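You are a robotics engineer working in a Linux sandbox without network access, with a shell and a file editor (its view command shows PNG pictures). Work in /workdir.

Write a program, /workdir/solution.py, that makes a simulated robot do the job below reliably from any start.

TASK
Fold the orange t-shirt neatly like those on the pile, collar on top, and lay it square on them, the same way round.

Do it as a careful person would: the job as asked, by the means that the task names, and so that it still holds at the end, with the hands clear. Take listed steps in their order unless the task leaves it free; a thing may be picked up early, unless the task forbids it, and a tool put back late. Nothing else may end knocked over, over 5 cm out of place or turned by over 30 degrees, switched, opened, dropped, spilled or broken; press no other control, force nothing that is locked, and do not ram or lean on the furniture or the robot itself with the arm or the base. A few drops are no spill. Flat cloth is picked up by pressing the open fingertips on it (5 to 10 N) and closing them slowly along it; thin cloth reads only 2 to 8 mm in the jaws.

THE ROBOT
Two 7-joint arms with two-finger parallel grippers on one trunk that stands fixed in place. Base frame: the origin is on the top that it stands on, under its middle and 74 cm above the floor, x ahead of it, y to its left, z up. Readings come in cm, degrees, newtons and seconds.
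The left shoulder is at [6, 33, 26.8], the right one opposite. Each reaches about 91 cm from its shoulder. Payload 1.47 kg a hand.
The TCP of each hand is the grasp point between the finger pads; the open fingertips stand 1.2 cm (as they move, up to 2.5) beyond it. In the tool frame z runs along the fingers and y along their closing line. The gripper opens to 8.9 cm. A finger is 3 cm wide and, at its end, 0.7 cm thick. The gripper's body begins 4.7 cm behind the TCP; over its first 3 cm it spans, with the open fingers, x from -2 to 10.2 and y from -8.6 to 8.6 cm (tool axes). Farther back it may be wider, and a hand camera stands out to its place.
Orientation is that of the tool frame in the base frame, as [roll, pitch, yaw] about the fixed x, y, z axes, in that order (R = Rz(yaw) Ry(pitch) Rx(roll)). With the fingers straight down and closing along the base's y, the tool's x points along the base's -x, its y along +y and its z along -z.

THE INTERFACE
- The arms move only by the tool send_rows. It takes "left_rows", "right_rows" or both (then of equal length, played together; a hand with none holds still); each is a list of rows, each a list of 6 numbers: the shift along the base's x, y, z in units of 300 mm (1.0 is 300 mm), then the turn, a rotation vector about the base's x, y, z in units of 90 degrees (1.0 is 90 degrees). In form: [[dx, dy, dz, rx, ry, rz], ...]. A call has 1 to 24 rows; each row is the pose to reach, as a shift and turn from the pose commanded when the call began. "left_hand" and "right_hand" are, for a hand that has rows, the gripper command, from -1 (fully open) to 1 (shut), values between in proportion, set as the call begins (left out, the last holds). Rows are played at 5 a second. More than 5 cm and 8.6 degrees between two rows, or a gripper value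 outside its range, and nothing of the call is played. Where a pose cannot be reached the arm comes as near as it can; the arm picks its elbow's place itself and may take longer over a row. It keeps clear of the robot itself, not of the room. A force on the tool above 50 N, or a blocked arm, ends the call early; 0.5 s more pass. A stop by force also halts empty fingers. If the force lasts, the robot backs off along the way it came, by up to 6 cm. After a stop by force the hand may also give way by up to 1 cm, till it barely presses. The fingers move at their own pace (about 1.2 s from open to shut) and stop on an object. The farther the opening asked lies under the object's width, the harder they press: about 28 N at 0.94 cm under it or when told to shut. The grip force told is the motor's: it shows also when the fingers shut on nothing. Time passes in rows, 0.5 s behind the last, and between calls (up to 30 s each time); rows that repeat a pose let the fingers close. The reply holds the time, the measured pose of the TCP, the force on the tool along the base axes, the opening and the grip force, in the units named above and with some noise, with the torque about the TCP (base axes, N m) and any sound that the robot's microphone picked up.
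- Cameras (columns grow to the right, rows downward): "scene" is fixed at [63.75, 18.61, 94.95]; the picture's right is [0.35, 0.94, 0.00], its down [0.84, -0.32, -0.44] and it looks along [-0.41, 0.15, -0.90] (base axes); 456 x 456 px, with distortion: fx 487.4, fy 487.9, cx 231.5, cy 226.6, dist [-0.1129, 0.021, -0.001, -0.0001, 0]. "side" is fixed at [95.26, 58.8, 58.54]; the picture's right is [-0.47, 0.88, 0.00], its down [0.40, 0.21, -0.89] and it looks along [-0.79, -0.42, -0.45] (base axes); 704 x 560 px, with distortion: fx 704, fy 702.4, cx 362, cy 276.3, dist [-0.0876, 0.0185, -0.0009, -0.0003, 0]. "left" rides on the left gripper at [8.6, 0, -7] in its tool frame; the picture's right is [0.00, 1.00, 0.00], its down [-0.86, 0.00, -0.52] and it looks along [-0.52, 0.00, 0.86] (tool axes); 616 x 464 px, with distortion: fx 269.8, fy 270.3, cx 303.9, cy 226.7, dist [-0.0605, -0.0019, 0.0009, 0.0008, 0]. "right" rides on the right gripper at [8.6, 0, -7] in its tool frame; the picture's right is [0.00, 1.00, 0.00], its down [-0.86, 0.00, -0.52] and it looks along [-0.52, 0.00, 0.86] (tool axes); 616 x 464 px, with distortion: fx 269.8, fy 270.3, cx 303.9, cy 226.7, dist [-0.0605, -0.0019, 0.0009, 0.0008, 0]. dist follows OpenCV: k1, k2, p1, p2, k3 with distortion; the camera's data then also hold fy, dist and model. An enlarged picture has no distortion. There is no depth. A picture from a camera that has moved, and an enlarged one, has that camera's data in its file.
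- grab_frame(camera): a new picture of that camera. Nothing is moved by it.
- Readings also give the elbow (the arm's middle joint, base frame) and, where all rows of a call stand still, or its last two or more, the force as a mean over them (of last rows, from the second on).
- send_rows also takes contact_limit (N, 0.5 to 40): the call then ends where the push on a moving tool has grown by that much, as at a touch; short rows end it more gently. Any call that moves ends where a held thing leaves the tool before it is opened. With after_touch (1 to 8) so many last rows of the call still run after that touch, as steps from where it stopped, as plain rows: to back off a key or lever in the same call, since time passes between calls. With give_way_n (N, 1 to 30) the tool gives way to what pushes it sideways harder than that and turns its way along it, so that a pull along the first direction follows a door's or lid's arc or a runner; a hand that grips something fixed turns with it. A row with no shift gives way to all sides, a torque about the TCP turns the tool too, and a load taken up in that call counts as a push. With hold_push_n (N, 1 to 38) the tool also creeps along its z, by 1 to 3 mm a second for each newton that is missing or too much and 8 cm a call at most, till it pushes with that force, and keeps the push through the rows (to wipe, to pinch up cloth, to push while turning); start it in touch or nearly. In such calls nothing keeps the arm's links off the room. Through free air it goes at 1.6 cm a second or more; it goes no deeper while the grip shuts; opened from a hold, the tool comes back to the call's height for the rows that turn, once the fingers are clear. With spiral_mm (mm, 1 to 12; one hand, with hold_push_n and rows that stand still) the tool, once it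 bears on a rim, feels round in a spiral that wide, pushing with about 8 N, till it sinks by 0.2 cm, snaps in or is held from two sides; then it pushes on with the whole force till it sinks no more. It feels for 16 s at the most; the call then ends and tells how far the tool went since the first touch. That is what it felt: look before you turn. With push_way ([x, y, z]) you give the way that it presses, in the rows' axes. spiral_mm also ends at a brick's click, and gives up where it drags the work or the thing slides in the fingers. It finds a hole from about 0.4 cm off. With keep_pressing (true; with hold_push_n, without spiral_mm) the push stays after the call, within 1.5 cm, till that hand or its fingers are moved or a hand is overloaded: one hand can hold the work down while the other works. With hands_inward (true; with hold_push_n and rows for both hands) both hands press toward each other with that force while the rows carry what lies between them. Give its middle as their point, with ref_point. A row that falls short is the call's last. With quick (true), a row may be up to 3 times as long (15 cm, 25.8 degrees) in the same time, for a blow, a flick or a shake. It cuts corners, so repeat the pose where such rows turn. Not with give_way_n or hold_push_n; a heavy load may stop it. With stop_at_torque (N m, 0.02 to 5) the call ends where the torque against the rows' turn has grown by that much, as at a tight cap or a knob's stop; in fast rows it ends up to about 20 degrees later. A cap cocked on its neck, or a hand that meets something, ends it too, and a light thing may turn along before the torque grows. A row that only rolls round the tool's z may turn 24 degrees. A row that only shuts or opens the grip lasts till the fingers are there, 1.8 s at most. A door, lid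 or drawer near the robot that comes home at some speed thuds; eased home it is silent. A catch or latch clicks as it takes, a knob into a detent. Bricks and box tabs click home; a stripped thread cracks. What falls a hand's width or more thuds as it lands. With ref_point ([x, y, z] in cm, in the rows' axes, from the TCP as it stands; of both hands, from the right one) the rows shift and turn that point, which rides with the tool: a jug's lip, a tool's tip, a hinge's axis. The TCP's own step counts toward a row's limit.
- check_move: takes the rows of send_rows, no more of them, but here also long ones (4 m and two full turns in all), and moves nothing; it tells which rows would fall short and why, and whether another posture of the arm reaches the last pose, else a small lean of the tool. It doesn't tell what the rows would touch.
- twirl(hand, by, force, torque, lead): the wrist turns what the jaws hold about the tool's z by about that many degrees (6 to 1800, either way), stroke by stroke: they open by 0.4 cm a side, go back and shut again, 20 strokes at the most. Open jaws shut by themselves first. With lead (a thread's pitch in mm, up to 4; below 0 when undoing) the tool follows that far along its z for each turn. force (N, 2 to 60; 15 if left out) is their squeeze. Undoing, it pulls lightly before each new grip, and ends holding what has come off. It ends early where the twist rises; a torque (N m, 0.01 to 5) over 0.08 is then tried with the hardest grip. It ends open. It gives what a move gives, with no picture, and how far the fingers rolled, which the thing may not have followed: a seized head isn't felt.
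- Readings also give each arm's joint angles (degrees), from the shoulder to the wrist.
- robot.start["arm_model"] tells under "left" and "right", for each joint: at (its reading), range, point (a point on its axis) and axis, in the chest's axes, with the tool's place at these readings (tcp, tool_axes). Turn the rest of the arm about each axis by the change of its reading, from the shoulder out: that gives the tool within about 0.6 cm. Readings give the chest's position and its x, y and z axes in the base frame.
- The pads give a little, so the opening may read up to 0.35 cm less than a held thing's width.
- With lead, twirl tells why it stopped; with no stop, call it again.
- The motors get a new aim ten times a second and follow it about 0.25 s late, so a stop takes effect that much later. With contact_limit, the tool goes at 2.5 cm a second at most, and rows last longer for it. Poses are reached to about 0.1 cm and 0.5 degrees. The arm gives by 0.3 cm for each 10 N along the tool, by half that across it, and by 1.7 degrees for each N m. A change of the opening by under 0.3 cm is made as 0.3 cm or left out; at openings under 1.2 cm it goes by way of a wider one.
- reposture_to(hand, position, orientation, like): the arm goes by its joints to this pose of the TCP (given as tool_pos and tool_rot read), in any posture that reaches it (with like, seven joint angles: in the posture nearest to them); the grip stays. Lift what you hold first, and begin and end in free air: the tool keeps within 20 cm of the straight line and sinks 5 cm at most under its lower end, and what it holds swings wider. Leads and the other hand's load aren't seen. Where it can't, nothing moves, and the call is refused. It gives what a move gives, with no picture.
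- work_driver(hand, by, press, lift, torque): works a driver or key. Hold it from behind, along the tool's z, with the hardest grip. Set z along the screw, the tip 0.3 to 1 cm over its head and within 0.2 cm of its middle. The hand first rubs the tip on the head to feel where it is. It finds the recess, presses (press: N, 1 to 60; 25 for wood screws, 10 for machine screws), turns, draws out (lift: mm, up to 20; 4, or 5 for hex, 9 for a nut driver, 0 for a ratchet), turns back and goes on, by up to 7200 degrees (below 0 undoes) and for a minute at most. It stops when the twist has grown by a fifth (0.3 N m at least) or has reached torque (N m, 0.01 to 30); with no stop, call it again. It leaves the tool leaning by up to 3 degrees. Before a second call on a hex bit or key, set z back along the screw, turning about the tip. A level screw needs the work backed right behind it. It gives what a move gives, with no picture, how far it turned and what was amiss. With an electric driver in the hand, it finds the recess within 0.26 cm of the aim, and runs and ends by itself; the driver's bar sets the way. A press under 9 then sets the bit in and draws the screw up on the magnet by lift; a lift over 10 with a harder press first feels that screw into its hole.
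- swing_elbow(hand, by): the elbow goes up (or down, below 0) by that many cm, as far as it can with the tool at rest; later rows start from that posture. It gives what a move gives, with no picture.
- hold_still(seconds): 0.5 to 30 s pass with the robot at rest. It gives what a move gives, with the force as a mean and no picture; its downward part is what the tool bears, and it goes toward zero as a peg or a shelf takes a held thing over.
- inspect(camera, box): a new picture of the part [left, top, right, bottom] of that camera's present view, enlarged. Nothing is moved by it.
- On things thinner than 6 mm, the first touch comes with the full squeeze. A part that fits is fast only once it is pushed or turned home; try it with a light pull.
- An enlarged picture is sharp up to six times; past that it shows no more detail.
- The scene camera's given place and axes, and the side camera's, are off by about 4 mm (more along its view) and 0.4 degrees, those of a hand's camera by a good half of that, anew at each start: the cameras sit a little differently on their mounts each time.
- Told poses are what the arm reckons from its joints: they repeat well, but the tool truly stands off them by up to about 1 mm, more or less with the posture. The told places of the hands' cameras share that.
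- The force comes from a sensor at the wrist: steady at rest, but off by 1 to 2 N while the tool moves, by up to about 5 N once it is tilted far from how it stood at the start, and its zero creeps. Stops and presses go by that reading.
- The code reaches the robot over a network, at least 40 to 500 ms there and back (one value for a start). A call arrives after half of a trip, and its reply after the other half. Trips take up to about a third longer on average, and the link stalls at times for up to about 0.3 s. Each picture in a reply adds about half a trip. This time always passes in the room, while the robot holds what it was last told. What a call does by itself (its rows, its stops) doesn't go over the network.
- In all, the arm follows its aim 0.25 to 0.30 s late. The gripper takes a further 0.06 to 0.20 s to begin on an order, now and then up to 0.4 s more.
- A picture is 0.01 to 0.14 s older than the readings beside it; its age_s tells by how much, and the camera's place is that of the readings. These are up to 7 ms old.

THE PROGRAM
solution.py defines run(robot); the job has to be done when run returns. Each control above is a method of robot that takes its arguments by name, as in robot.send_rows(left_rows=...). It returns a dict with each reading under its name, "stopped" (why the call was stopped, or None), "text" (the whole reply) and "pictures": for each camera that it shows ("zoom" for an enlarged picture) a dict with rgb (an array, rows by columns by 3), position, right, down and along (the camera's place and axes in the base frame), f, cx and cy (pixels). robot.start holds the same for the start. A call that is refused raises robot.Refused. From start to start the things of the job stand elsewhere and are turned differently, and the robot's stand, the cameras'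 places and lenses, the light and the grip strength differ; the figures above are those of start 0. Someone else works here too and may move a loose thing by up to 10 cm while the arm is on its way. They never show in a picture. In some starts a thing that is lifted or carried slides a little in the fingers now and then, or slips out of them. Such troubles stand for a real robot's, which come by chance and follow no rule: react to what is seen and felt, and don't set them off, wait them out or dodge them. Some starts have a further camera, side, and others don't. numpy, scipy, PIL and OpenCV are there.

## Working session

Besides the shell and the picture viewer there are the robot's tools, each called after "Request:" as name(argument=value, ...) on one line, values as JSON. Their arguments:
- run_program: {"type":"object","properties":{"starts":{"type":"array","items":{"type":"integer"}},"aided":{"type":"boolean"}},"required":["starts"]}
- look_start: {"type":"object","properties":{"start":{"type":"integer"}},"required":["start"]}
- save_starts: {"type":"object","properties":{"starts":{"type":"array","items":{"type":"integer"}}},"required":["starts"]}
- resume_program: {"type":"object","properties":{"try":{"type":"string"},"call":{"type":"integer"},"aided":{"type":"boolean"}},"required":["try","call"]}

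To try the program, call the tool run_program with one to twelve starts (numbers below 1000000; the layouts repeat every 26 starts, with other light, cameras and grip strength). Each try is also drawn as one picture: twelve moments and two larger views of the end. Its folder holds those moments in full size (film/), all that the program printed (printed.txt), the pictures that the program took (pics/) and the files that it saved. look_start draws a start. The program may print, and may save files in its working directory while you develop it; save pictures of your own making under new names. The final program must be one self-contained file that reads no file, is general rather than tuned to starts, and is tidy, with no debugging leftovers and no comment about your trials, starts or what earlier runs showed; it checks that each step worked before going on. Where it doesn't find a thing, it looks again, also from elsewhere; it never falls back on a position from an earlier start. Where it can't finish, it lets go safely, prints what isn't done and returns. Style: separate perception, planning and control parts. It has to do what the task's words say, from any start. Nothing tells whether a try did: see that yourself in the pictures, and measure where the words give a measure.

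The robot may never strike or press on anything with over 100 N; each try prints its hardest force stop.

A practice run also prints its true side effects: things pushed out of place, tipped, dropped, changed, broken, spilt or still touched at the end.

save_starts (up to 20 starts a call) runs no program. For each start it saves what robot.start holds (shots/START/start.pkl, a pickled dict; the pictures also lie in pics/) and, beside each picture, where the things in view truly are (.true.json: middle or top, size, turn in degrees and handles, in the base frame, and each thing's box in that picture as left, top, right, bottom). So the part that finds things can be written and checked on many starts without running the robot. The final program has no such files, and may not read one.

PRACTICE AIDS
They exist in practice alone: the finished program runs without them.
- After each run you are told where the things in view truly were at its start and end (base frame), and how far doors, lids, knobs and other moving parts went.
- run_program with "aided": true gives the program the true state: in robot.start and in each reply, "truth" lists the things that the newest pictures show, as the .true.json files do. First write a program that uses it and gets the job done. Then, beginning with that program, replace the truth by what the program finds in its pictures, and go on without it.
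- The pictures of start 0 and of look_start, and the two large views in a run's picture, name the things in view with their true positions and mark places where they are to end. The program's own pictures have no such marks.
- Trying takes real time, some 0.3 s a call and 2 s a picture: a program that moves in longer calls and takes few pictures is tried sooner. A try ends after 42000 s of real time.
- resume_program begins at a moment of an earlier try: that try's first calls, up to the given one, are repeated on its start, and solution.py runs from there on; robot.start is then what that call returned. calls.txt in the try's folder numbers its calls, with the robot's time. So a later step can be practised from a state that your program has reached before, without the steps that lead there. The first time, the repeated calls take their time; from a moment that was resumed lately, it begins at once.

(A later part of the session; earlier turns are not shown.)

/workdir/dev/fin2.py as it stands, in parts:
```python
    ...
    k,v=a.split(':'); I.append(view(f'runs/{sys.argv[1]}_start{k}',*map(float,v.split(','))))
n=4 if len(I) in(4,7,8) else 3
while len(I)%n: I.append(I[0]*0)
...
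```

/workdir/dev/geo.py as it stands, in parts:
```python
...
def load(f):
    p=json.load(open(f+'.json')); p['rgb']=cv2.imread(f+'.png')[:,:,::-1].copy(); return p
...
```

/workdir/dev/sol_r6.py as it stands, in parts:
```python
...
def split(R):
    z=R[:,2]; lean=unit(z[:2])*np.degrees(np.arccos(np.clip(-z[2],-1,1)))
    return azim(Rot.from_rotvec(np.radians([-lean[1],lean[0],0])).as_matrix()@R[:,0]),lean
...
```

Request:
run_program(starts=[13012,13800,14584,15625,16641,17684,18727,19771,20819,21862])

```text
start 13012: the program ran to its end; ended at 151 s after 58 calls; force stops 0; side effects: none; picture: runs/030_start13012/film.png
truly, at the start (base frame, cm): orange t-shirt middle [20.7, 0.4, 2.8], its own corners (two of the hem, then the upper outer ends) [[30.4, 1.1, 0.1], [21.8, 8.8, 1.8], [35.5, -1.1, 0.1], [8.7, -9.6, 0.1]], the middle of its top edge [14.9, 15.4, 1.3], 18% lying open; folded t-shirt middle [43.8, 27.2, 2.9], turned 48.0 degrees; folded t-shirt middle [42.9, 28.7, 0.9], turned 46.0 degrees
truly, at the end (base frame, cm): orange t-shirt middle [44.5, 27.0, 5.6], its own corners (two of the hem, then the upper outer ends) [[28.7, 26.0, 4.1], [35.3, 39.5, 4.4], [39.5, 35.1, 5.4], [39.4, 35.5, 7.1]], the middle of its top edge [30.8, 36.5, 4.1], 24% lying open; folded t-shirt middle [44.4, 27.3, 2.9], turned 52.0 degrees; folded t-shirt middle [43.0, 28.1, 0.9], turned 49.0 degrees
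The shirt lies folded on the pile.

start 13800: the program ran to its end; ended at 140 s after 64 calls; force stops 0; side effects: none; picture: runs/030_start13800/film.png
truly, at the start (base frame, cm): orange t-shirt middle [31.6, 28.6, 2.8], its own corners (two of the hem, then the upper outer ends) [[41.0, 31.5, 0.1], [30.8, 37.1, 1.8], [46.4, 30.4, 0.1], [22.3, 16.2, 0.1]], the middle of its top edge [22.6, 41.8, 1.3], 18% lying open; folded t-shirt middle [62.8, 43.9, 2.9], turned 54.0 degrees; folded t-shirt middle [61.4, 44.8, 0.9], turned 51.0 degrees
truly, at the end (base frame, cm): orange t-shirt middle [65.0, 43.7, 5.3], its own corners (two of the hem, then the upper outer ends) [[50.2, 47.7, 4.7], [56.5, 55.9, 5.0], [60.3, 52.2, 5.1], [61.4, 52.4, 6.4]], the middle of its top edge [50.0, 53.9, 4.1], 27% lying open; folded t-shirt middle [63.2, 43.7, 2.9], turned 55.0 degrees; folded t-shirt middle [61.6, 44.3, 0.9], turned 53.0 degrees
The shirt lies folded on the pile.

start 14584: the program ran to its end; ended at 158 s after 63 calls; force stops 0; side effects: none; picture: runs/030_start14584/film.png
truly, at the start (base frame, cm): orange t-shirt middle [38.6, 23.2, 2.8], its own corners (two of the hem, then the upper outer ends) [[48.3, 24.8, 0.1], [38.9, 31.7, 1.8], [53.5, 23.0, 0.1], [27.7, 12.1, 0.1]], the middle of its top edge [31.4, 37.5, 1.3], 18% lying open; folded t-shirt middle [63.3, 46.0, 2.9], turned 41.0 degrees; folded t-shirt middle [63.1, 48.1, 0.9], turned 38.0 degrees
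truly, at the end (base frame, cm): orange t-shirt middle [64.8, 43.7, 5.4], its own corners (two of the hem, then the upper outer ends) [[53.2, 51.4, 5.2], [58.9, 54.4, 5.7], [63.4, 53.3, 4.8], [57.4, 49.6, 5.5]], the middle of its top edge [53.1, 58.4, 4.1], 28% lying open; folded t-shirt middle [63.3, 45.0, 2.9], turned 43.0 degrees; folded t-shirt middle [62.1, 46.5, 0.9], turned 42.0 degrees
The shirt lies folded on the pile.

start 15625: the program ran to its end; ended at 141 s after 64 calls; force stops 0; side effects: none; picture: runs/030_start15625/film.png
truly, at the start (base frame, cm): orange t-shirt middle [33.7, 24.7, 2.8], its own corners (two of the hem, then the upper outer ends) [[42.8, 28.4, 0.1], [32.1, 33.0, 1.8], [48.3, 27.9, 0.1], [25.6, 11.4, 0.1]], the middle of its top edge [23.5, 37.0, 1.3], 18% lying open; folded t-shirt middle [64.0, 44.6, 2.9], turned 47.0 degrees
truly, at the end (base frame, cm): orange t-shirt middle [65.5, 42.7, 5.3], its own corners (two of the hem, then the upper outer ends) [[50.6, 46.1, 4.4], [60.9, 56.5, 4.3], [59.5, 49.5, 4.5], [59.0, 51.0, 5.8]], the middle of its top edge [51.6, 55.3, 4.1], 29% lying open; folded t-shirt middle [64.3, 43.7, 2.9], turned 47.0 degrees; folded t-shirt middle [62.7, 44.5, 0.9], turned 46.0 degrees
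The shirt lies folded on the pile.

start 16641: the program ran to its end; ended at 139 s after 59 calls; force stops 0; side effects: none; picture: runs/030_start16641/film.png
truly, at the start (base frame, cm): orange t-shirt middle [31.7, 14.7, 2.8], its own corners (two of the hem, then the upper outer ends) [[41.4, 13.6, 0.1], [34.2, 22.8, 1.8], [46.0, 10.6, 0.1], [18.2, 6.9, 0.1]], the middle of its top edge [28.6, 30.4, 1.3], 17% lying open; folded t-shirt middle [61.8, 48.0, 2.9], turned 57.0 degrees; folded t-shirt middle [60.5, 49.0, 0.9], turned 54.0 degrees
truly, at the end (base frame, cm): orange t-shirt middle [63.8, 47.0, 5.4], its own corners (two of the hem, then the upper outer ends) [[51.4, 50.1, 5.1], [55.1, 59.0, 4.4], [58.3, 54.0, 5.3], [55.9, 53.1, 6.1]], the middle of its top edge [48.3, 55.0, 4.1], 26% lying open; folded t-shirt middle [61.8, 47.4, 2.9], turned 58.0 degrees; folded t-shirt middle [60.4, 48.3, 0.9], turned 57.0 degrees
The shirt lies folded on the pile.

start 17684: the program ran to its end; ended at 117 s after 53 calls; force stops 0; side effects: none; picture: runs/030_start17684/film.png
truly, at the start (base frame, cm): orange t-shirt middle [39.0, 18.2, 2.8], its own corners (two of the hem, then the upper outer ends) [[48.6, 16.3, 0.1], [42.3, 26.0, 1.8], [53.0, 12.8, 0.1], [24.9, 11.6, 0.1]], the middle of its top edge [37.4, 34.1, 1.3], 18% lying open; folded t-shirt middle [59.1, 55.6, 2.9], turned 67.0 degrees; folded t-shirt middle [58.5, 57.1, 0.9], turned 64.0 degrees
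truly, at the end (base frame, cm): orange t-shirt middle [60.4, 55.7, 5.4], its own corners (two of the hem, then the upper outer ends) [[44.5, 57.0, 4.3], [49.9, 69.8, 4.4], [54.0, 60.0, 4.4], [55.4, 65.3, 6.1]], the middle of its top edge [44.1, 63.1, 4.1], 27% lying open; folded t-shirt middle [60.3, 55.0, 2.9], turned 66.0 degrees; folded t-shirt middle [58.7, 56.3, 0.9], turned 63.0 degrees
The shirt lies folded on the pile.

start 18727: the program ran to its end; ended at 139 s after 59 calls; force stops 0; side effects: none; picture: runs/030_start18727/film.png
truly, at the start (base frame, cm): orange t-shirt middle [30.6, 19.4, 2.8], its own corners (two of the hem, then the upper outer ends) [[40.2, 21.4, 0.1], [30.5, 27.9, 1.8], [45.5, 19.9, 0.1], [20.2, 7.8, 0.1]], the middle of its top edge [22.8, 33.4, 1.3], 18% lying open; folded t-shirt middle [55.2, 46.0, 2.9], turned 38.0 degrees; folded t-shirt middle [55.1, 48.0, 0.9], turned 35.0 degrees
truly, at the end (base frame, cm): orange t-shirt middle [56.7, 43.4, 5.5], its own corners (two of the hem, then the upper outer ends) [[41.4, 49.1, 4.5], [50.9, 54.4, 5.2], [54.7, 52.2, 5.0], [53.1, 53.1, 7.1]], the middle of its top edge [44.1, 56.1, 4.1], 26% lying open; folded t-shirt middle [55.7, 44.5, 2.9], turned 40.0 degrees; folded t-shirt middle [55.3, 46.6, 0.9], turned 38.0 degrees
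The shirt lies folded on the pile.

start 19771: the program ran to its end; ended at 142 s after 55 calls; force stops 0; side effects: none; picture: runs/030_start19771/film.png
truly, at the start (base frame, cm): orange t-shirt middle [36.0, 20.5, 2.8], its own corners (two of the hem, then the upper outer ends) [[45.8, 20.2, 0.1], [37.9, 28.7, 1.8], [50.6, 17.5, 0.1], [23.2, 11.7, 0.1]], the middle of its top edge [31.7, 35.9, 1.3], 18% lying open; folded t-shirt middle [62.8, 46.7, 2.9], turned 59.0 degrees; folded t-shirt middle [61.7, 47.7, 0.9], turned 56.0 degrees
truly, at the end (base frame, cm): orange t-shirt middle [64.0, 45.4, 5.3], its own corners (two of the hem, then the upper outer ends) [[48.3, 47.4, 4.9], [55.2, 56.3, 5.5], [57.4, 50.5, 4.7], [59.0, 54.5, 6.6]], the middle of its top edge [48.7, 54.0, 4.1], 27% lying open; folded t-shirt middle [63.1, 46.1, 2.9], turned 59.0 degrees; folded t-shirt middle [61.6, 46.8, 0.9], turned 57.0 degrees
The shirt lies folded on the pile.

start 20819: the program ran to its end; ended at 131 s after 59 calls; force stops 0; side effects: none; picture: runs/030_start20819/film.png
truly, at the start (base frame, cm): orange t-shirt middle [34.7, 20.7, 2.8], its own corners (two of the hem, then the upper outer ends) [[43.6, 16.8, 0.1], [39.6, 27.7, 1.8], [47.1, 12.5, 0.1], [19.5, 17.3, 0.1]], the middle of its top edge [36.4, 36.6, 1.3], 17% lying open; folded t-shirt middle [62.1, 45.6, 2.9], turned 55.0 degrees; folded t-shirt middle [60.6, 46.5, 0.9], turned 52.0 degrees
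truly, at the end (base frame, cm): orange t-shirt middle [63.3, 44.7, 5.4], its own corners (two of the hem, then the upper outer ends) [[48.3, 45.1, 4.5], [57.2, 62.9, 4.7], [56.0, 48.1, 4.5], [57.7, 54.6, 5.8]], the middle of its top edge [48.8, 54.9, 4.1], 27% lying open; folded t-shirt middle [62.5, 45.6, 2.9], turned 55.0 degrees; folded t-shirt middle [60.9, 46.2, 0.9], turned 54.0 degrees
The shirt lies folded on the pile.

start 21862: the program ran to its end; ended at 129 s after 58 calls; force stops 0; side effects: none; picture: runs/030_start21862/film.png
truly, at the start (base frame, cm): orange t-shirt middle [31.6, 23.6, 2.8], its own corners (two of the hem, then the upper outer ends) [[41.3, 22.5, 0.1], [34.2, 31.7, 1.8], [45.9, 19.4, 0.1], [18.1, 16.0, 0.1]], the middle of its top edge [28.6, 39.4, 1.3], 17% lying open; folded t-shirt middle [60.7, 48.7, 2.9], turned 44.0 degrees; folded t-shirt middle [60.2, 50.6, 0.9], turned 41.0 degrees
truly, at the end (base frame, cm): orange t-shirt middle [62.2, 47.3, 5.4], its own corners (two of the hem, then the upper outer ends) [[48.6, 53.7, 4.3], [55.0, 61.0, 4.5], [60.3, 55.9, 4.9], [57.6, 55.9, 6.9]], the middle of its top edge [48.9, 58.9, 4.1], 26% lying open; folded t-shirt middle [60.7, 48.0, 2.9], turned 47.0 degrees; folded t-shirt middle [59.6, 49.3, 0.9], turned 45.0 degrees
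The shirt lies folded on the pile.
```

```bash
cd /workdir; sed -i 's/^n=4 if len(I) in(4,7,8) else 3/n=4 if len(I) in(4,7,8) else 5 if len(I) in (5,10) else 3/' dev/fin2.py; python3 dev/fin2.py 030 13012:44.4,27.3,52 13800:63.2,43.7,55 14584:63.3,45.0,43 15625:64.3,43.7,47 16641:61.8,47.4,58 17684:60.3,55.0,66 18727:55.7,44.5,40 19771:63.1,46.1,59 20819:62.5,45.6,55 21862:60.7,48.0,47
```

```text
runs/030_start13012 overhangs collar,fold,near,far [0.6, -1.0, -0.7, -0.1]
runs/030_start13800 overhangs collar,fold,near,far [0.6, 0.5, -0.3, 1.3]
runs/030_start14584 overhangs collar,fold,near,far [-0.3, 1.2, 1.0, 1.2]
runs/030_start15625 overhangs collar,fold,near,far [1.2, 1.2, 0.9, 1.0]
runs/030_start16641 overhangs collar,fold,near,far [-0.7, 1.7, -0.9, 1.1]
runs/030_start17684 overhangs collar,fold,near,far [1.6, -0.8, -0.7, 1.4]
runs/030_start18727 overhangs collar,fold,near,far [-0.3, 0.3, -0.2, -0.0]
runs/030_start19771 overhangs collar,fold,near,far [0.2, 0.3, 0.7, -0.3]
runs/030_start20819 overhangs collar,fold,near,far [0.4, 0.1, 0.7, 0.5]
runs/030_start21862 overhangs collar,fold,near,far [-0.6, 0.6, -0.4, 0.8]
```

View /workdir/out/a.png

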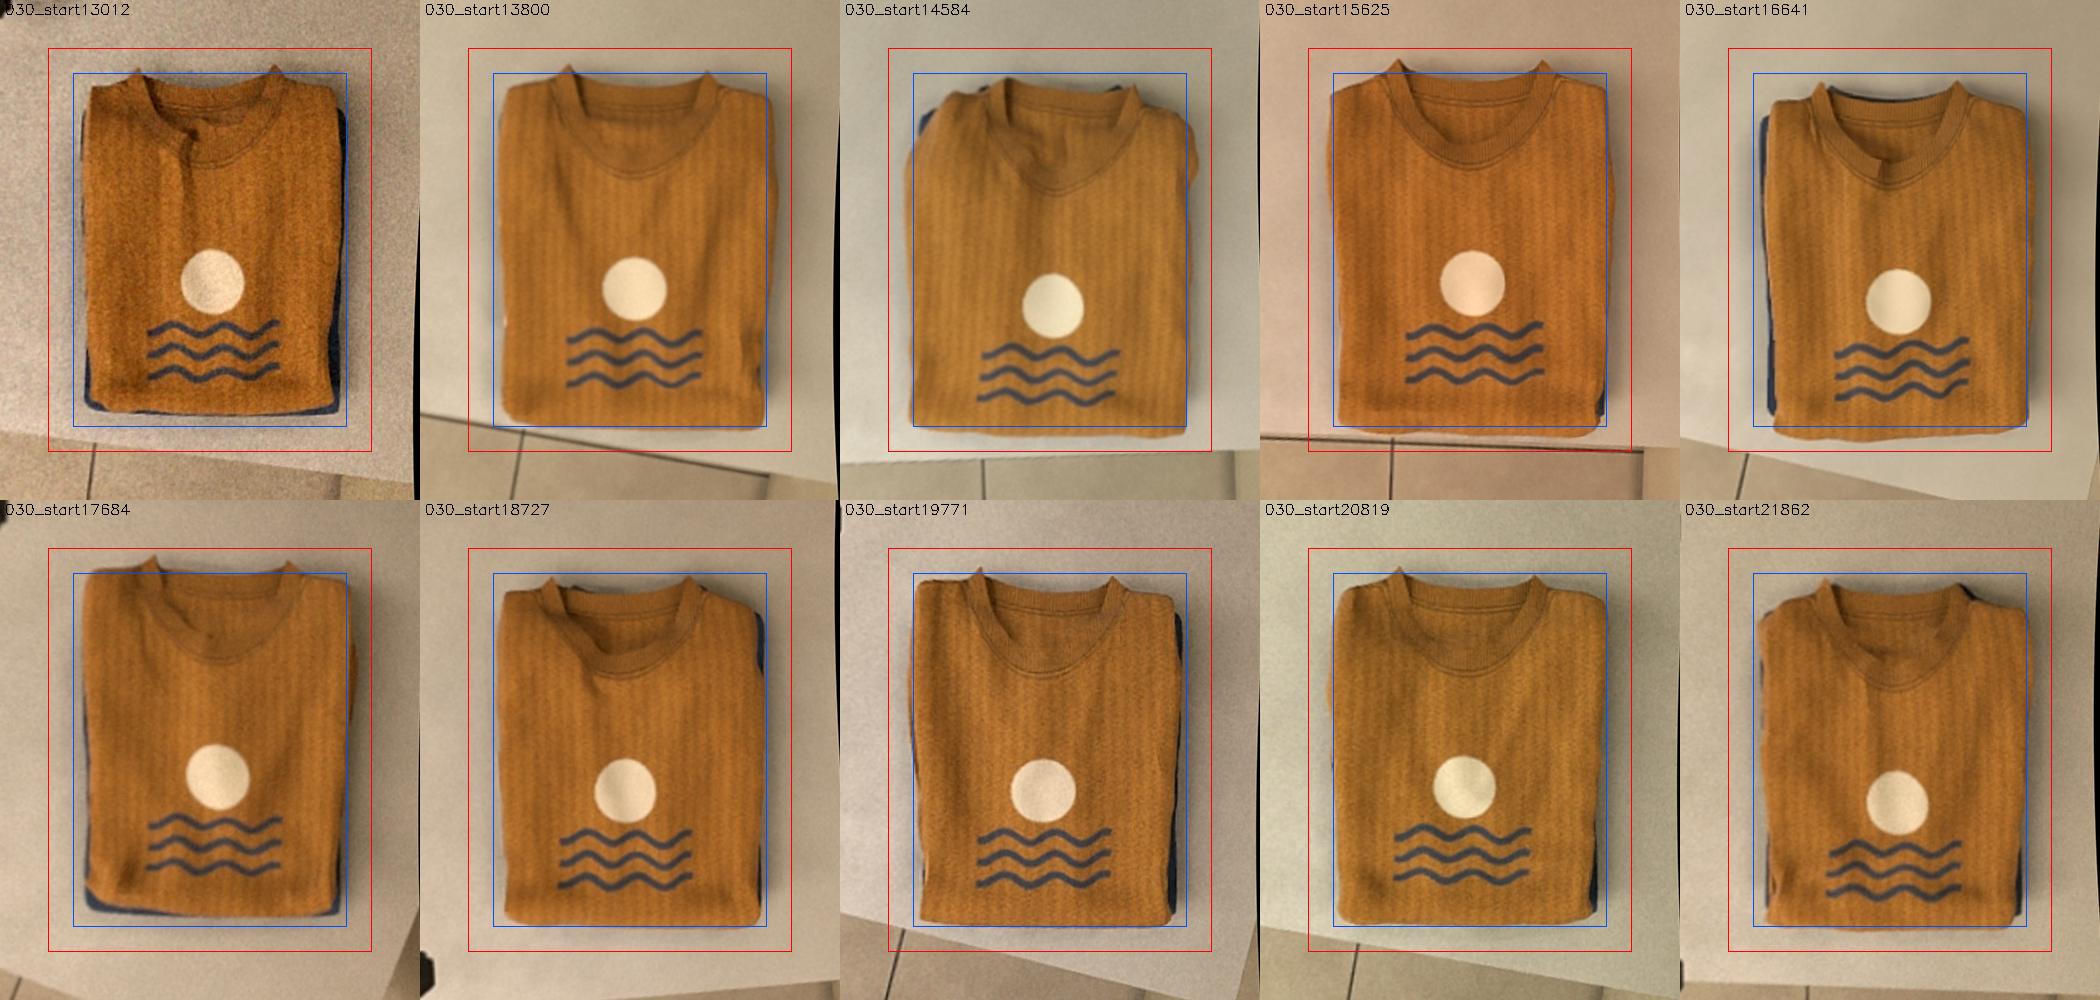

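```bash
cd /workdir; for d in runs/023_*; do echo $d $(grep "look left" $d/log.txt | tail -1 | grep -o "top [0-9.]* size [^t]*"); done; python3 - <<'E'
import json,glob
for f in glob.glob('/workdir/shots/3/pics/*scene*.true.json')+glob.glob('/workdir/shots/3/pics/*left*.true.json'):
    for t in json.load(open(f))['things']: print({k:v for k,v in t.items() if k not in('own_corners','box')})
E
python3 - <<'E'
import cv2,numpy as np,glob,sys
sys.path.insert(0,'/workdir/dev')
I=[]
for k in (13012,14584,16641,17684):
    im=cv2.imread(f'/workdir/runs/030_start{k}/film.png')[600:]; cv2.putText(im,str(k),(4,20),0,.7,(0,0,255),2); I.append(im)
cv2.imwrite('/workdir/out/a.png',np.vstack([np.hstack(I[:2]),np.hstack(I[2:])])[:, :])
E
```

```text
runs/023_start112 top 7.8 size None
runs/023_start1323 top 7.8 size None
runs/023_start193 top 8.3 size None
runs/023_start2602 top 8.8 size None
runs/023_start301 top 7.6 size None
runs/023_start539 top 8.6 size None
runs/023_start7825 top 8.4 size None
runs/023_start827 top 8.1 size None
{'name': 'orange t-shirt', 'centre': [36.3, 16.6, 2.8], 'corners': [[24.2, 14.5, 0.1], [30.6, 0.3, 1.7], [51.9, 17.1, 0.9], [32.7, 34.6, 0.2]], 'top_z': 8.3, 'lies_open': 0.18, 'neck': [27.1, 29.7, 1.3]}
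{'name': 'folded t-shirt', 'centre': [60.8, 46.6, 2.9], 'size': [28.6, 37.2, 2.0], 'yaw': 36.0, 'tilt': 0, 'foot_top_z': [2.0, 3.9]}
{'name': 'folded t-shirt', 'centre': [60.5, 48.4, 0.9], 'size': [28.6, 37.2, 2.0], 'yaw': 34.0, 'tilt': 0, 'foot_top_z': [-0.4, 2.2]}
{'name': 'orange t-shirt', 'centre': [36.3, 16.6, 2.8], 'corners': [[24.2, 14.5, 0.1], [30.6, 0.3, 1.7], [51.9, 17.1, 0.9], [32.7, 34.6, 0.2]], 'top_z': 8.3, 'lies_open': 0.18, 'neck': [27.1, 29.7, 1.3]}
{'name': 'folded t-shirt', 'centre': [60.8, 46.6, 2.9], 'size': [28.6, 37.2, 2.0], 'yaw': 36.0, 'tilt': 0, 'foot_top_z': [2.0, 3.9]}
{'name': 'folded t-shirt', 'centre': [60.5, 48.4, 0.9], 'size': [28.6, 37.2, 2.0], 'yaw': 34.0, 'tilt': 0, 'foot_top_z': [-0.4, 2.2]}
```

View /workdir/out/a.png

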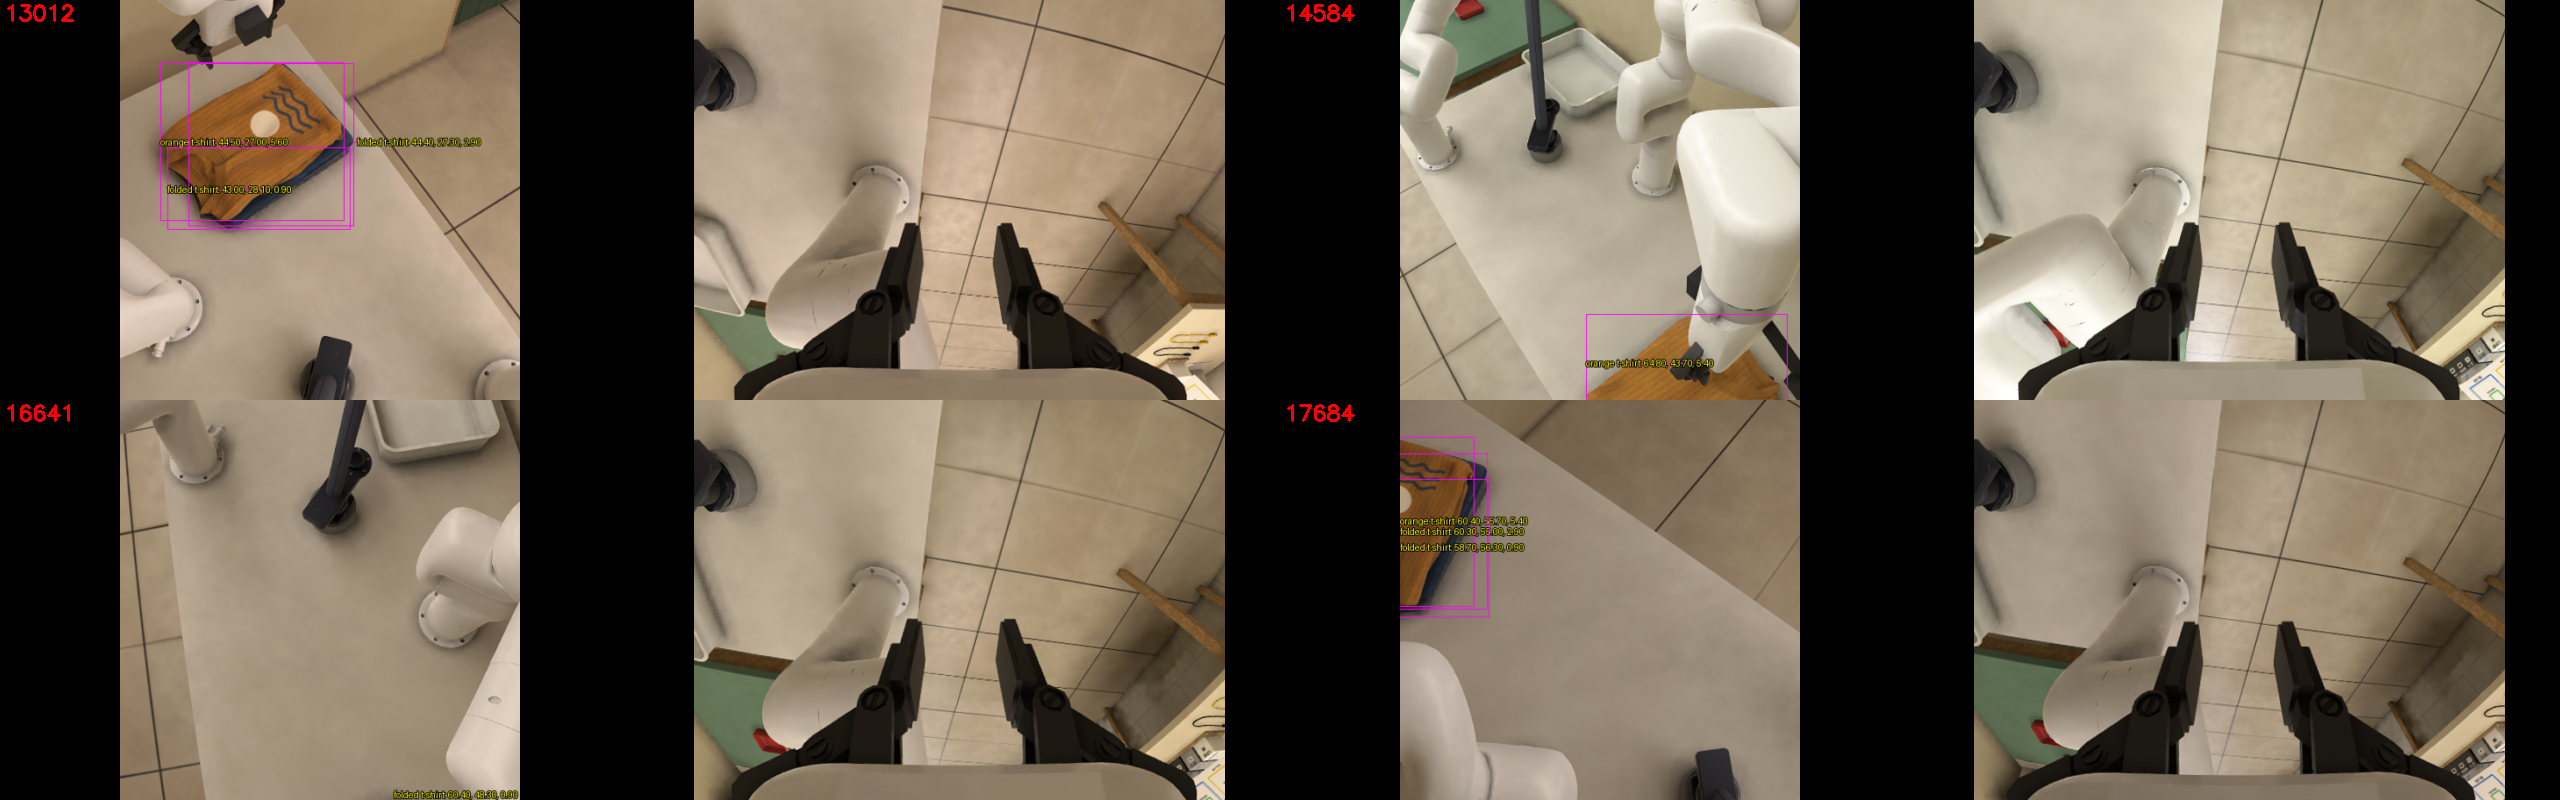

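```bash
cd /workdir; python3 - <<'E'
import ast,re
s=open('solution.py').read(); t=ast.parse(s)
names=set()
for n in ast.walk(t):
    if isinstance(n,(ast.FunctionDef,ast.ClassDef)): names.add(n.name)
    if isinstance(n,ast.Name) and isinstance(n.ctx,ast.Store): names.add(n.id)
print('used once:',[n for n in names if len(re.findall(r'\b'+n+r'\b',s))<2])
print([l for l in s.split('\n') if re.search(r'open\(|print\(|truth|import ',l)])
E
cmp solution.py runs/030_start13012/solution.py && echo "same as tried"; cp solution.py dev/sol_r30_final.py
```

```text
used once: ['run']
['from contextlib import suppress', 'from dataclasses import dataclass, replace', 'import cv2', 'import numpy as np', 'from scipy.spatial.transform import Rotation', '    print("Not done: " + "; ".join(job.undone) if job.undone else "The shirt lies folded on the pile.")']
same as tried
```

Request:
run_program(starts=[23400,24442,25483,26525,27566,28608,29649,30693,31734,32776,33818,34861])

```text
start 23400: the program ran to its end; ended at 149 s after 61 calls; force stops 0; side effects: none; picture: runs/031_start23400/film.png
truly, at the start (base frame, cm): orange t-shirt middle [34.5, 21.6, 2.8], its own corners (two of the hem, then the upper outer ends) [[44.0, 19.1, 0.1], [38.3, 29.2, 1.8], [48.1, 15.4, 0.1], [20.0, 16.0, 0.1]], the middle of its top edge [33.9, 37.6, 1.3], 18% lying open; folded t-shirt middle [63.4, 52.5, 2.9], turned 47.0 degrees; folded t-shirt middle [62.5, 54.2, 0.9], turned 44.0 degrees
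truly, at the end (base frame, cm): orange t-shirt middle [64.5, 51.1, 5.5], its own corners (two of the hem, then the upper outer ends) [[51.5, 54.0, 5.4], [57.2, 62.5, 4.8], [59.2, 58.0, 4.4], [56.7, 59.4, 5.8]], the middle of its top edge [50.4, 62.0, 4.1], 26% lying open; folded t-shirt middle [62.9, 52.1, 2.9], turned 50.0 degrees; folded t-shirt middle [61.3, 52.9, 0.9], turned 49.0 degrees
The shirt lies folded on the pile.

start 24442: the program ran to its end; ended at 125 s after 57 calls; force stops 0; side effects: none; picture: runs/031_start24442/film.png
truly, at the start (base frame, cm): orange t-shirt middle [18.7, 0.2, 2.8], its own corners (two of the hem, then the upper outer ends) [[28.4, 1.4, 0.1], [19.4, 8.7, 1.8], [33.6, -0.5, 0.1], [7.4, -10.4, 0.1]], the middle of its top edge [12.1, 14.8, 1.3], 18% lying open; folded t-shirt middle [40.6, 32.0, 2.9], turned 42.0 degrees; folded t-shirt middle [40.3, 34.0, 0.9], turned 40.0 degrees
truly, at the end (base frame, cm): orange t-shirt middle [41.0, 31.6, 5.3], its own corners (two of the hem, then the upper outer ends) [[26.3, 36.1, 4.7], [34.2, 46.8, 4.4], [37.3, 39.8, 4.5], [33.4, 37.9, 5.7]], the middle of its top edge [27.3, 43.0, 4.1], 27% lying open; folded t-shirt middle [40.6, 32.6, 2.9], turned 46.0 degrees; folded t-shirt middle [39.5, 34.0, 0.9], turned 44.0 degrees
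The shirt lies folded on the pile.

start 25483: the program ran to its end; ended at 136 s after 56 calls; force stops 0; side effects: none; picture: runs/031_start25483/film.png
truly, at the start (base frame, cm): orange t-shirt middle [36.3, 16.6, 2.8], its own corners (two of the hem, then the upper outer ends) [[45.6, 19.6, 0.1], [35.3, 25.0, 1.8], [51.0, 18.7, 0.1], [27.1, 4.0, 0.1]], the middle of its top edge [27.1, 29.7, 1.3], 18% lying open; folded t-shirt middle [60.8, 46.6, 2.9], turned 36.0 degrees; folded t-shirt middle [60.5, 48.4, 0.9], turned 34.0 degrees
truly, at the end (base frame, cm): orange t-shirt middle [61.9, 43.9, 5.4], its own corners (two of the hem, then the upper outer ends) [[47.6, 51.6, 4.8], [55.7, 57.0, 4.6], [57.0, 50.7, 4.4], [59.5, 53.5, 5.4]], the middle of its top edge [49.9, 57.4, 4.1], 27% lying open; folded t-shirt middle [61.0, 45.1, 2.9], turned 38.0 degrees; folded t-shirt middle [60.6, 47.1, 0.9], turned 37.0 degrees
The shirt lies folded on the pile.

start 26525: the program ran to its end; ended at 136 s after 60 calls; force stops 0; side effects: none; picture: runs/031_start26525/film.png
truly, at the start (base frame, cm): orange t-shirt middle [34.0, 15.5, 2.8], its own corners (two of the hem, then the upper outer ends) [[43.0, 11.5, 0.1], [39.0, 22.4, 1.8], [46.4, 7.2, 0.1], [18.8, 12.3, 0.1]], the middle of its top edge [36.0, 31.4, 1.3], 18% lying open; folded t-shirt middle [57.4, 43.3, 2.9], turned 53.0 degrees; folded t-shirt middle [56.1, 44.2, 0.9], turned 50.0 degrees
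truly, at the end (base frame, cm): orange t-shirt middle [58.9, 42.5, 5.2], its own corners (two of the hem, then the upper outer ends) [[46.4, 46.0, 4.9], [54.8, 57.8, 5.3], [56.0, 52.2, 4.6], [49.4, 48.9, 4.5]], the middle of its top edge [42.9, 53.6, 4.0], 29% lying open; folded t-shirt middle [57.9, 42.9, 2.9], turned 53.0 degrees; folded t-shirt middle [56.3, 43.6, 0.9], turned 52.0 degrees
The shirt lies folded on the pile.

start 27566: the program ran to its end; ended at 144 s after 59 calls; force stops 0; side effects: none; picture: runs/031_start27566/film.png
truly, at the start (base frame, cm): orange t-shirt middle [37.6, 19.8, 2.8], its own corners (two of the hem, then the upper outer ends) [[47.4, 19.4, 0.1], [39.6, 28.1, 1.8], [52.2, 16.7, 0.1], [24.7, 11.1, 0.1]], the middle of its top edge [33.5, 35.3, 1.3], 18% lying open; folded t-shirt middle [60.8, 46.3, 2.9], turned 40.0 degrees; folded t-shirt middle [60.7, 48.5, 0.9], turned 38.0 degrees
truly, at the end (base frame, cm): orange t-shirt middle [62.1, 44.5, 5.5], its own corners (two of the hem, then the upper outer ends) [[49.5, 48.3, 6.1], [55.8, 56.9, 4.7], [58.0, 52.9, 5.4], [58.1, 52.7, 7.3]], the middle of its top edge [49.6, 56.8, 4.1], 27% lying open; folded t-shirt middle [60.8, 45.7, 2.9], turned 44.0 degrees; folded t-shirt middle [59.9, 47.4, 0.9], turned 42.0 degrees
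The shirt lies folded on the pile.

start 28608: the program ran to its end; ended at 133 s after 59 calls; force stops 0; side effects: none; picture: runs/031_start28608/film.png
truly, at the start (base frame, cm): orange t-shirt middle [33.8, 19.4, 2.8], its own corners (two of the hem, then the upper outer ends) [[43.3, 16.9, 0.1], [37.6, 27.0, 1.8], [47.4, 13.2, 0.1], [19.4, 13.7, 0.1]], the middle of its top edge [33.1, 35.4, 1.3], 17% lying open; folded t-shirt middle [57.2, 49.7, 2.9], turned 55.0 degrees; folded t-shirt middle [55.8, 50.5, 0.9], turned 52.0 degrees
truly, at the end (base frame, cm): orange t-shirt middle [58.2, 49.6, 5.5], its own corners (two of the hem, then the upper outer ends) [[45.2, 50.5, 5.3], [48.7, 62.6, 4.4], [51.3, 53.6, 4.5], [52.7, 59.4, 6.7]], the middle of its top edge [43.4, 59.1, 4.1], 26% lying open; folded t-shirt middle [57.6, 49.9, 2.9], turned 56.0 degrees; folded t-shirt middle [56.1, 50.8, 0.9], turned 56.0 degrees
The shirt lies folded on the pile.

start 29649: the program ran to its end; ended at 44 s after 27 calls; force stops 0; side effects: none; picture: runs/031_start29649/film.png
truly, at the start (base frame, cm): orange t-shirt middle [33.9, 18.4, 2.8], its own corners (two of the hem, then the upper outer ends) [[43.8, 18.8, 0.1], [35.3, 26.8, 1.8], [48.7, 16.4, 0.1], [21.7, 8.8, 0.1]], the middle of its top edge [28.7, 33.6, 1.3], 18% lying open; folded t-shirt middle [64.9, 49.1, 2.9], turned 62.0 degrees; folded t-shirt middle [64.0, 50.4, 0.9], turned 59.0 degrees
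truly, at the end (base frame, cm): orange t-shirt middle [33.9, 18.4, 2.8], its own corners (two of the hem, then the upper outer ends) [[43.8, 18.8, 0.1], [35.3, 26.8, 1.8], [48.7, 16.4, 0.1], [21.7, 8.8, 0.1]], the middle of its top edge [28.7, 33.6, 1.3], 18% lying open
Not done: the shirt is not folded on the pile; the pile could not be brought within reach

start 30693: the program ran to its end; ended at 138 s after 63 calls; force stops 0; side effects: none; picture: runs/031_start30693/film.png
truly, at the start (base frame, cm): orange t-shirt middle [32.2, 28.9, 2.8], its own corners (two of the hem, then the upper outer ends) [[41.9, 30.5, 0.1], [32.6, 37.4, 1.8], [47.2, 28.7, 0.1], [21.3, 17.9, 0.1]], the middle of its top edge [25.2, 43.3, 1.3], 18% lying open; folded t-shirt middle [55.8, 53.5, 2.9], turned 59.0 degrees; folded t-shirt middle [54.7, 54.5, 0.9], turned 56.0 degrees
truly, at the end (base frame, cm): orange t-shirt middle [56.3, 51.6, 5.4], its own corners (two of the hem, then the upper outer ends) [[41.6, 54.6, 4.6], [45.7, 63.9, 4.4], [52.3, 59.1, 4.8], [46.8, 56.9, 6.2]], the middle of its top edge [41.7, 60.6, 4.1], 27% lying open; folded t-shirt middle [55.8, 53.2, 2.9], turned 61.0 degrees; folded t-shirt middle [54.6, 54.1, 0.9], turned 59.0 degrees
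The shirt lies folded on the pile.

start 31734: the program ran to its end; ended at 133 s after 58 calls; force stops 0; side effects: none; picture: runs/031_start31734/film.png
truly, at the start (base frame, cm): orange t-shirt middle [30.1, 23.5, 2.8], its own corners (two of the hem, then the upper outer ends) [[39.5, 20.8, 0.1], [34.0, 31.1, 1.8], [43.5, 17.0, 0.1], [15.5, 18.1, 0.1]], the middle of its top edge [29.7, 39.5, 1.3], 18% lying open; folded t-shirt middle [60.2, 54.7, 2.9], turned 46.0 degrees; folded t-shirt middle [59.5, 56.4, 0.9], turned 43.0 degrees
truly, at the end (base frame, cm): orange t-shirt middle [61.2, 53.6, 5.3], its own corners (two of the hem, then the upper outer ends) [[48.5, 58.0, 6.2], [53.0, 68.2, 4.5], [55.1, 59.5, 4.4], [54.7, 61.2, 5.9]], the middle of its top edge [46.9, 64.1, 4.1], 27% lying open; folded t-shirt middle [59.9, 54.6, 2.9], turned 50.0 degrees; folded t-shirt middle [58.3, 55.4, 0.9], turned 49.0 degrees
The shirt lies folded on the pile.

start 32776: the program ran to its end; ended at 133 s after 56 calls; force stops 0; side effects: none; picture: runs/031_start32776/film.png
truly, at the start (base frame, cm): orange t-shirt middle [35.5, 18.3, 2.8], its own corners (two of the hem, then the upper outer ends) [[44.7, 15.0, 0.1], [39.9, 25.6, 1.8], [48.4, 11.0, 0.1], [20.5, 13.9, 0.1]], the middle of its top edge [36.1, 34.3, 1.3], 18% lying open
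truly, at the end (base frame, cm): orange t-shirt middle [63.8, 47.3, 5.5], its own corners (two of the hem, then the upper outer ends) [[51.0, 53.7, 4.5], [58.3, 60.2, 5.1], [60.5, 56.0, 5.5], [62.5, 57.1, 7.2]], the middle of its top edge [53.0, 60.7, 4.1], 26% lying open; folded t-shirt middle [62.6, 48.2, 2.9], turned 39.0 degrees; folded t-shirt middle [62.3, 50.3, 0.9], turned 37.0 degrees
The shirt lies folded on the pile.

start 33818: the program ran to its end; ended at 130 s after 55 calls; force stops 0; side effects: none; picture: runs/031_start33818/film.png
truly, at the start (base frame, cm): orange t-shirt middle [30.1, 26.3, 2.8], its own corners (two of the hem, then the upper outer ends) [[39.8, 25.0, 0.1], [32.9, 34.3, 1.8], [44.3, 21.8, 0.1], [16.4, 19.0, 0.1]], the middle of its top edge [27.5, 42.1, 1.3], 18% lying open; folded t-shirt middle [60.7, 44.4, 2.9], turned 36.0 degrees; folded t-shirt middle [60.4, 46.2, 0.9], turned 34.0 degrees
truly, at the end (base frame, cm): orange t-shirt middle [62.3, 42.5, 5.3], its own corners (two of the hem, then the upper outer ends) [[50.7, 50.4, 6.1], [57.1, 58.7, 4.4], [57.5, 48.1, 4.4], [58.2, 51.5, 5.5]], the middle of its top edge [52.0, 56.6, 4.1], 27% lying open; folded t-shirt middle [61.3, 43.2, 2.9], turned 38.0 degrees; folded t-shirt middle [60.9, 45.1, 0.9], turned 36.0 degrees
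The shirt lies folded on the pile.

start 34861: the program ran to its end; ended at 123 s after 57 calls; force stops 0; side effects: none; picture: runs/031_start34861/film.png
truly, at the start (base frame, cm): orange t-shirt middle [33.7, 19.7, 2.8], its own corners (two of the hem, then the upper outer ends) [[43.3, 21.6, 0.1], [33.7, 28.1, 1.8], [48.6, 20.1, 0.1], [23.2, 8.1, 0.1]], the middle of its top edge [26.0, 33.7, 1.3], 18% lying open; folded t-shirt middle [64.5, 46.6, 2.9], turned 51.0 degrees; folded t-shirt middle [63.3, 47.7, 0.9], turned 48.0 degrees
truly, at the end (base frame, cm): orange t-shirt middle [65.6, 45.0, 5.3], its own corners (two of the hem, then the upper outer ends) [[51.8, 48.9, 5.2], [57.8, 58.3, 4.8], [59.3, 50.2, 4.4], [59.1, 53.9, 5.2]], the middle of its top edge [50.8, 55.8, 4.1], 28% lying open; folded t-shirt middle [64.5, 46.2, 2.9], turned 52.0 degrees; folded t-shirt middle [62.8, 46.9, 0.9], turned 51.0 degrees
The shirt lies folded on the pile.
```

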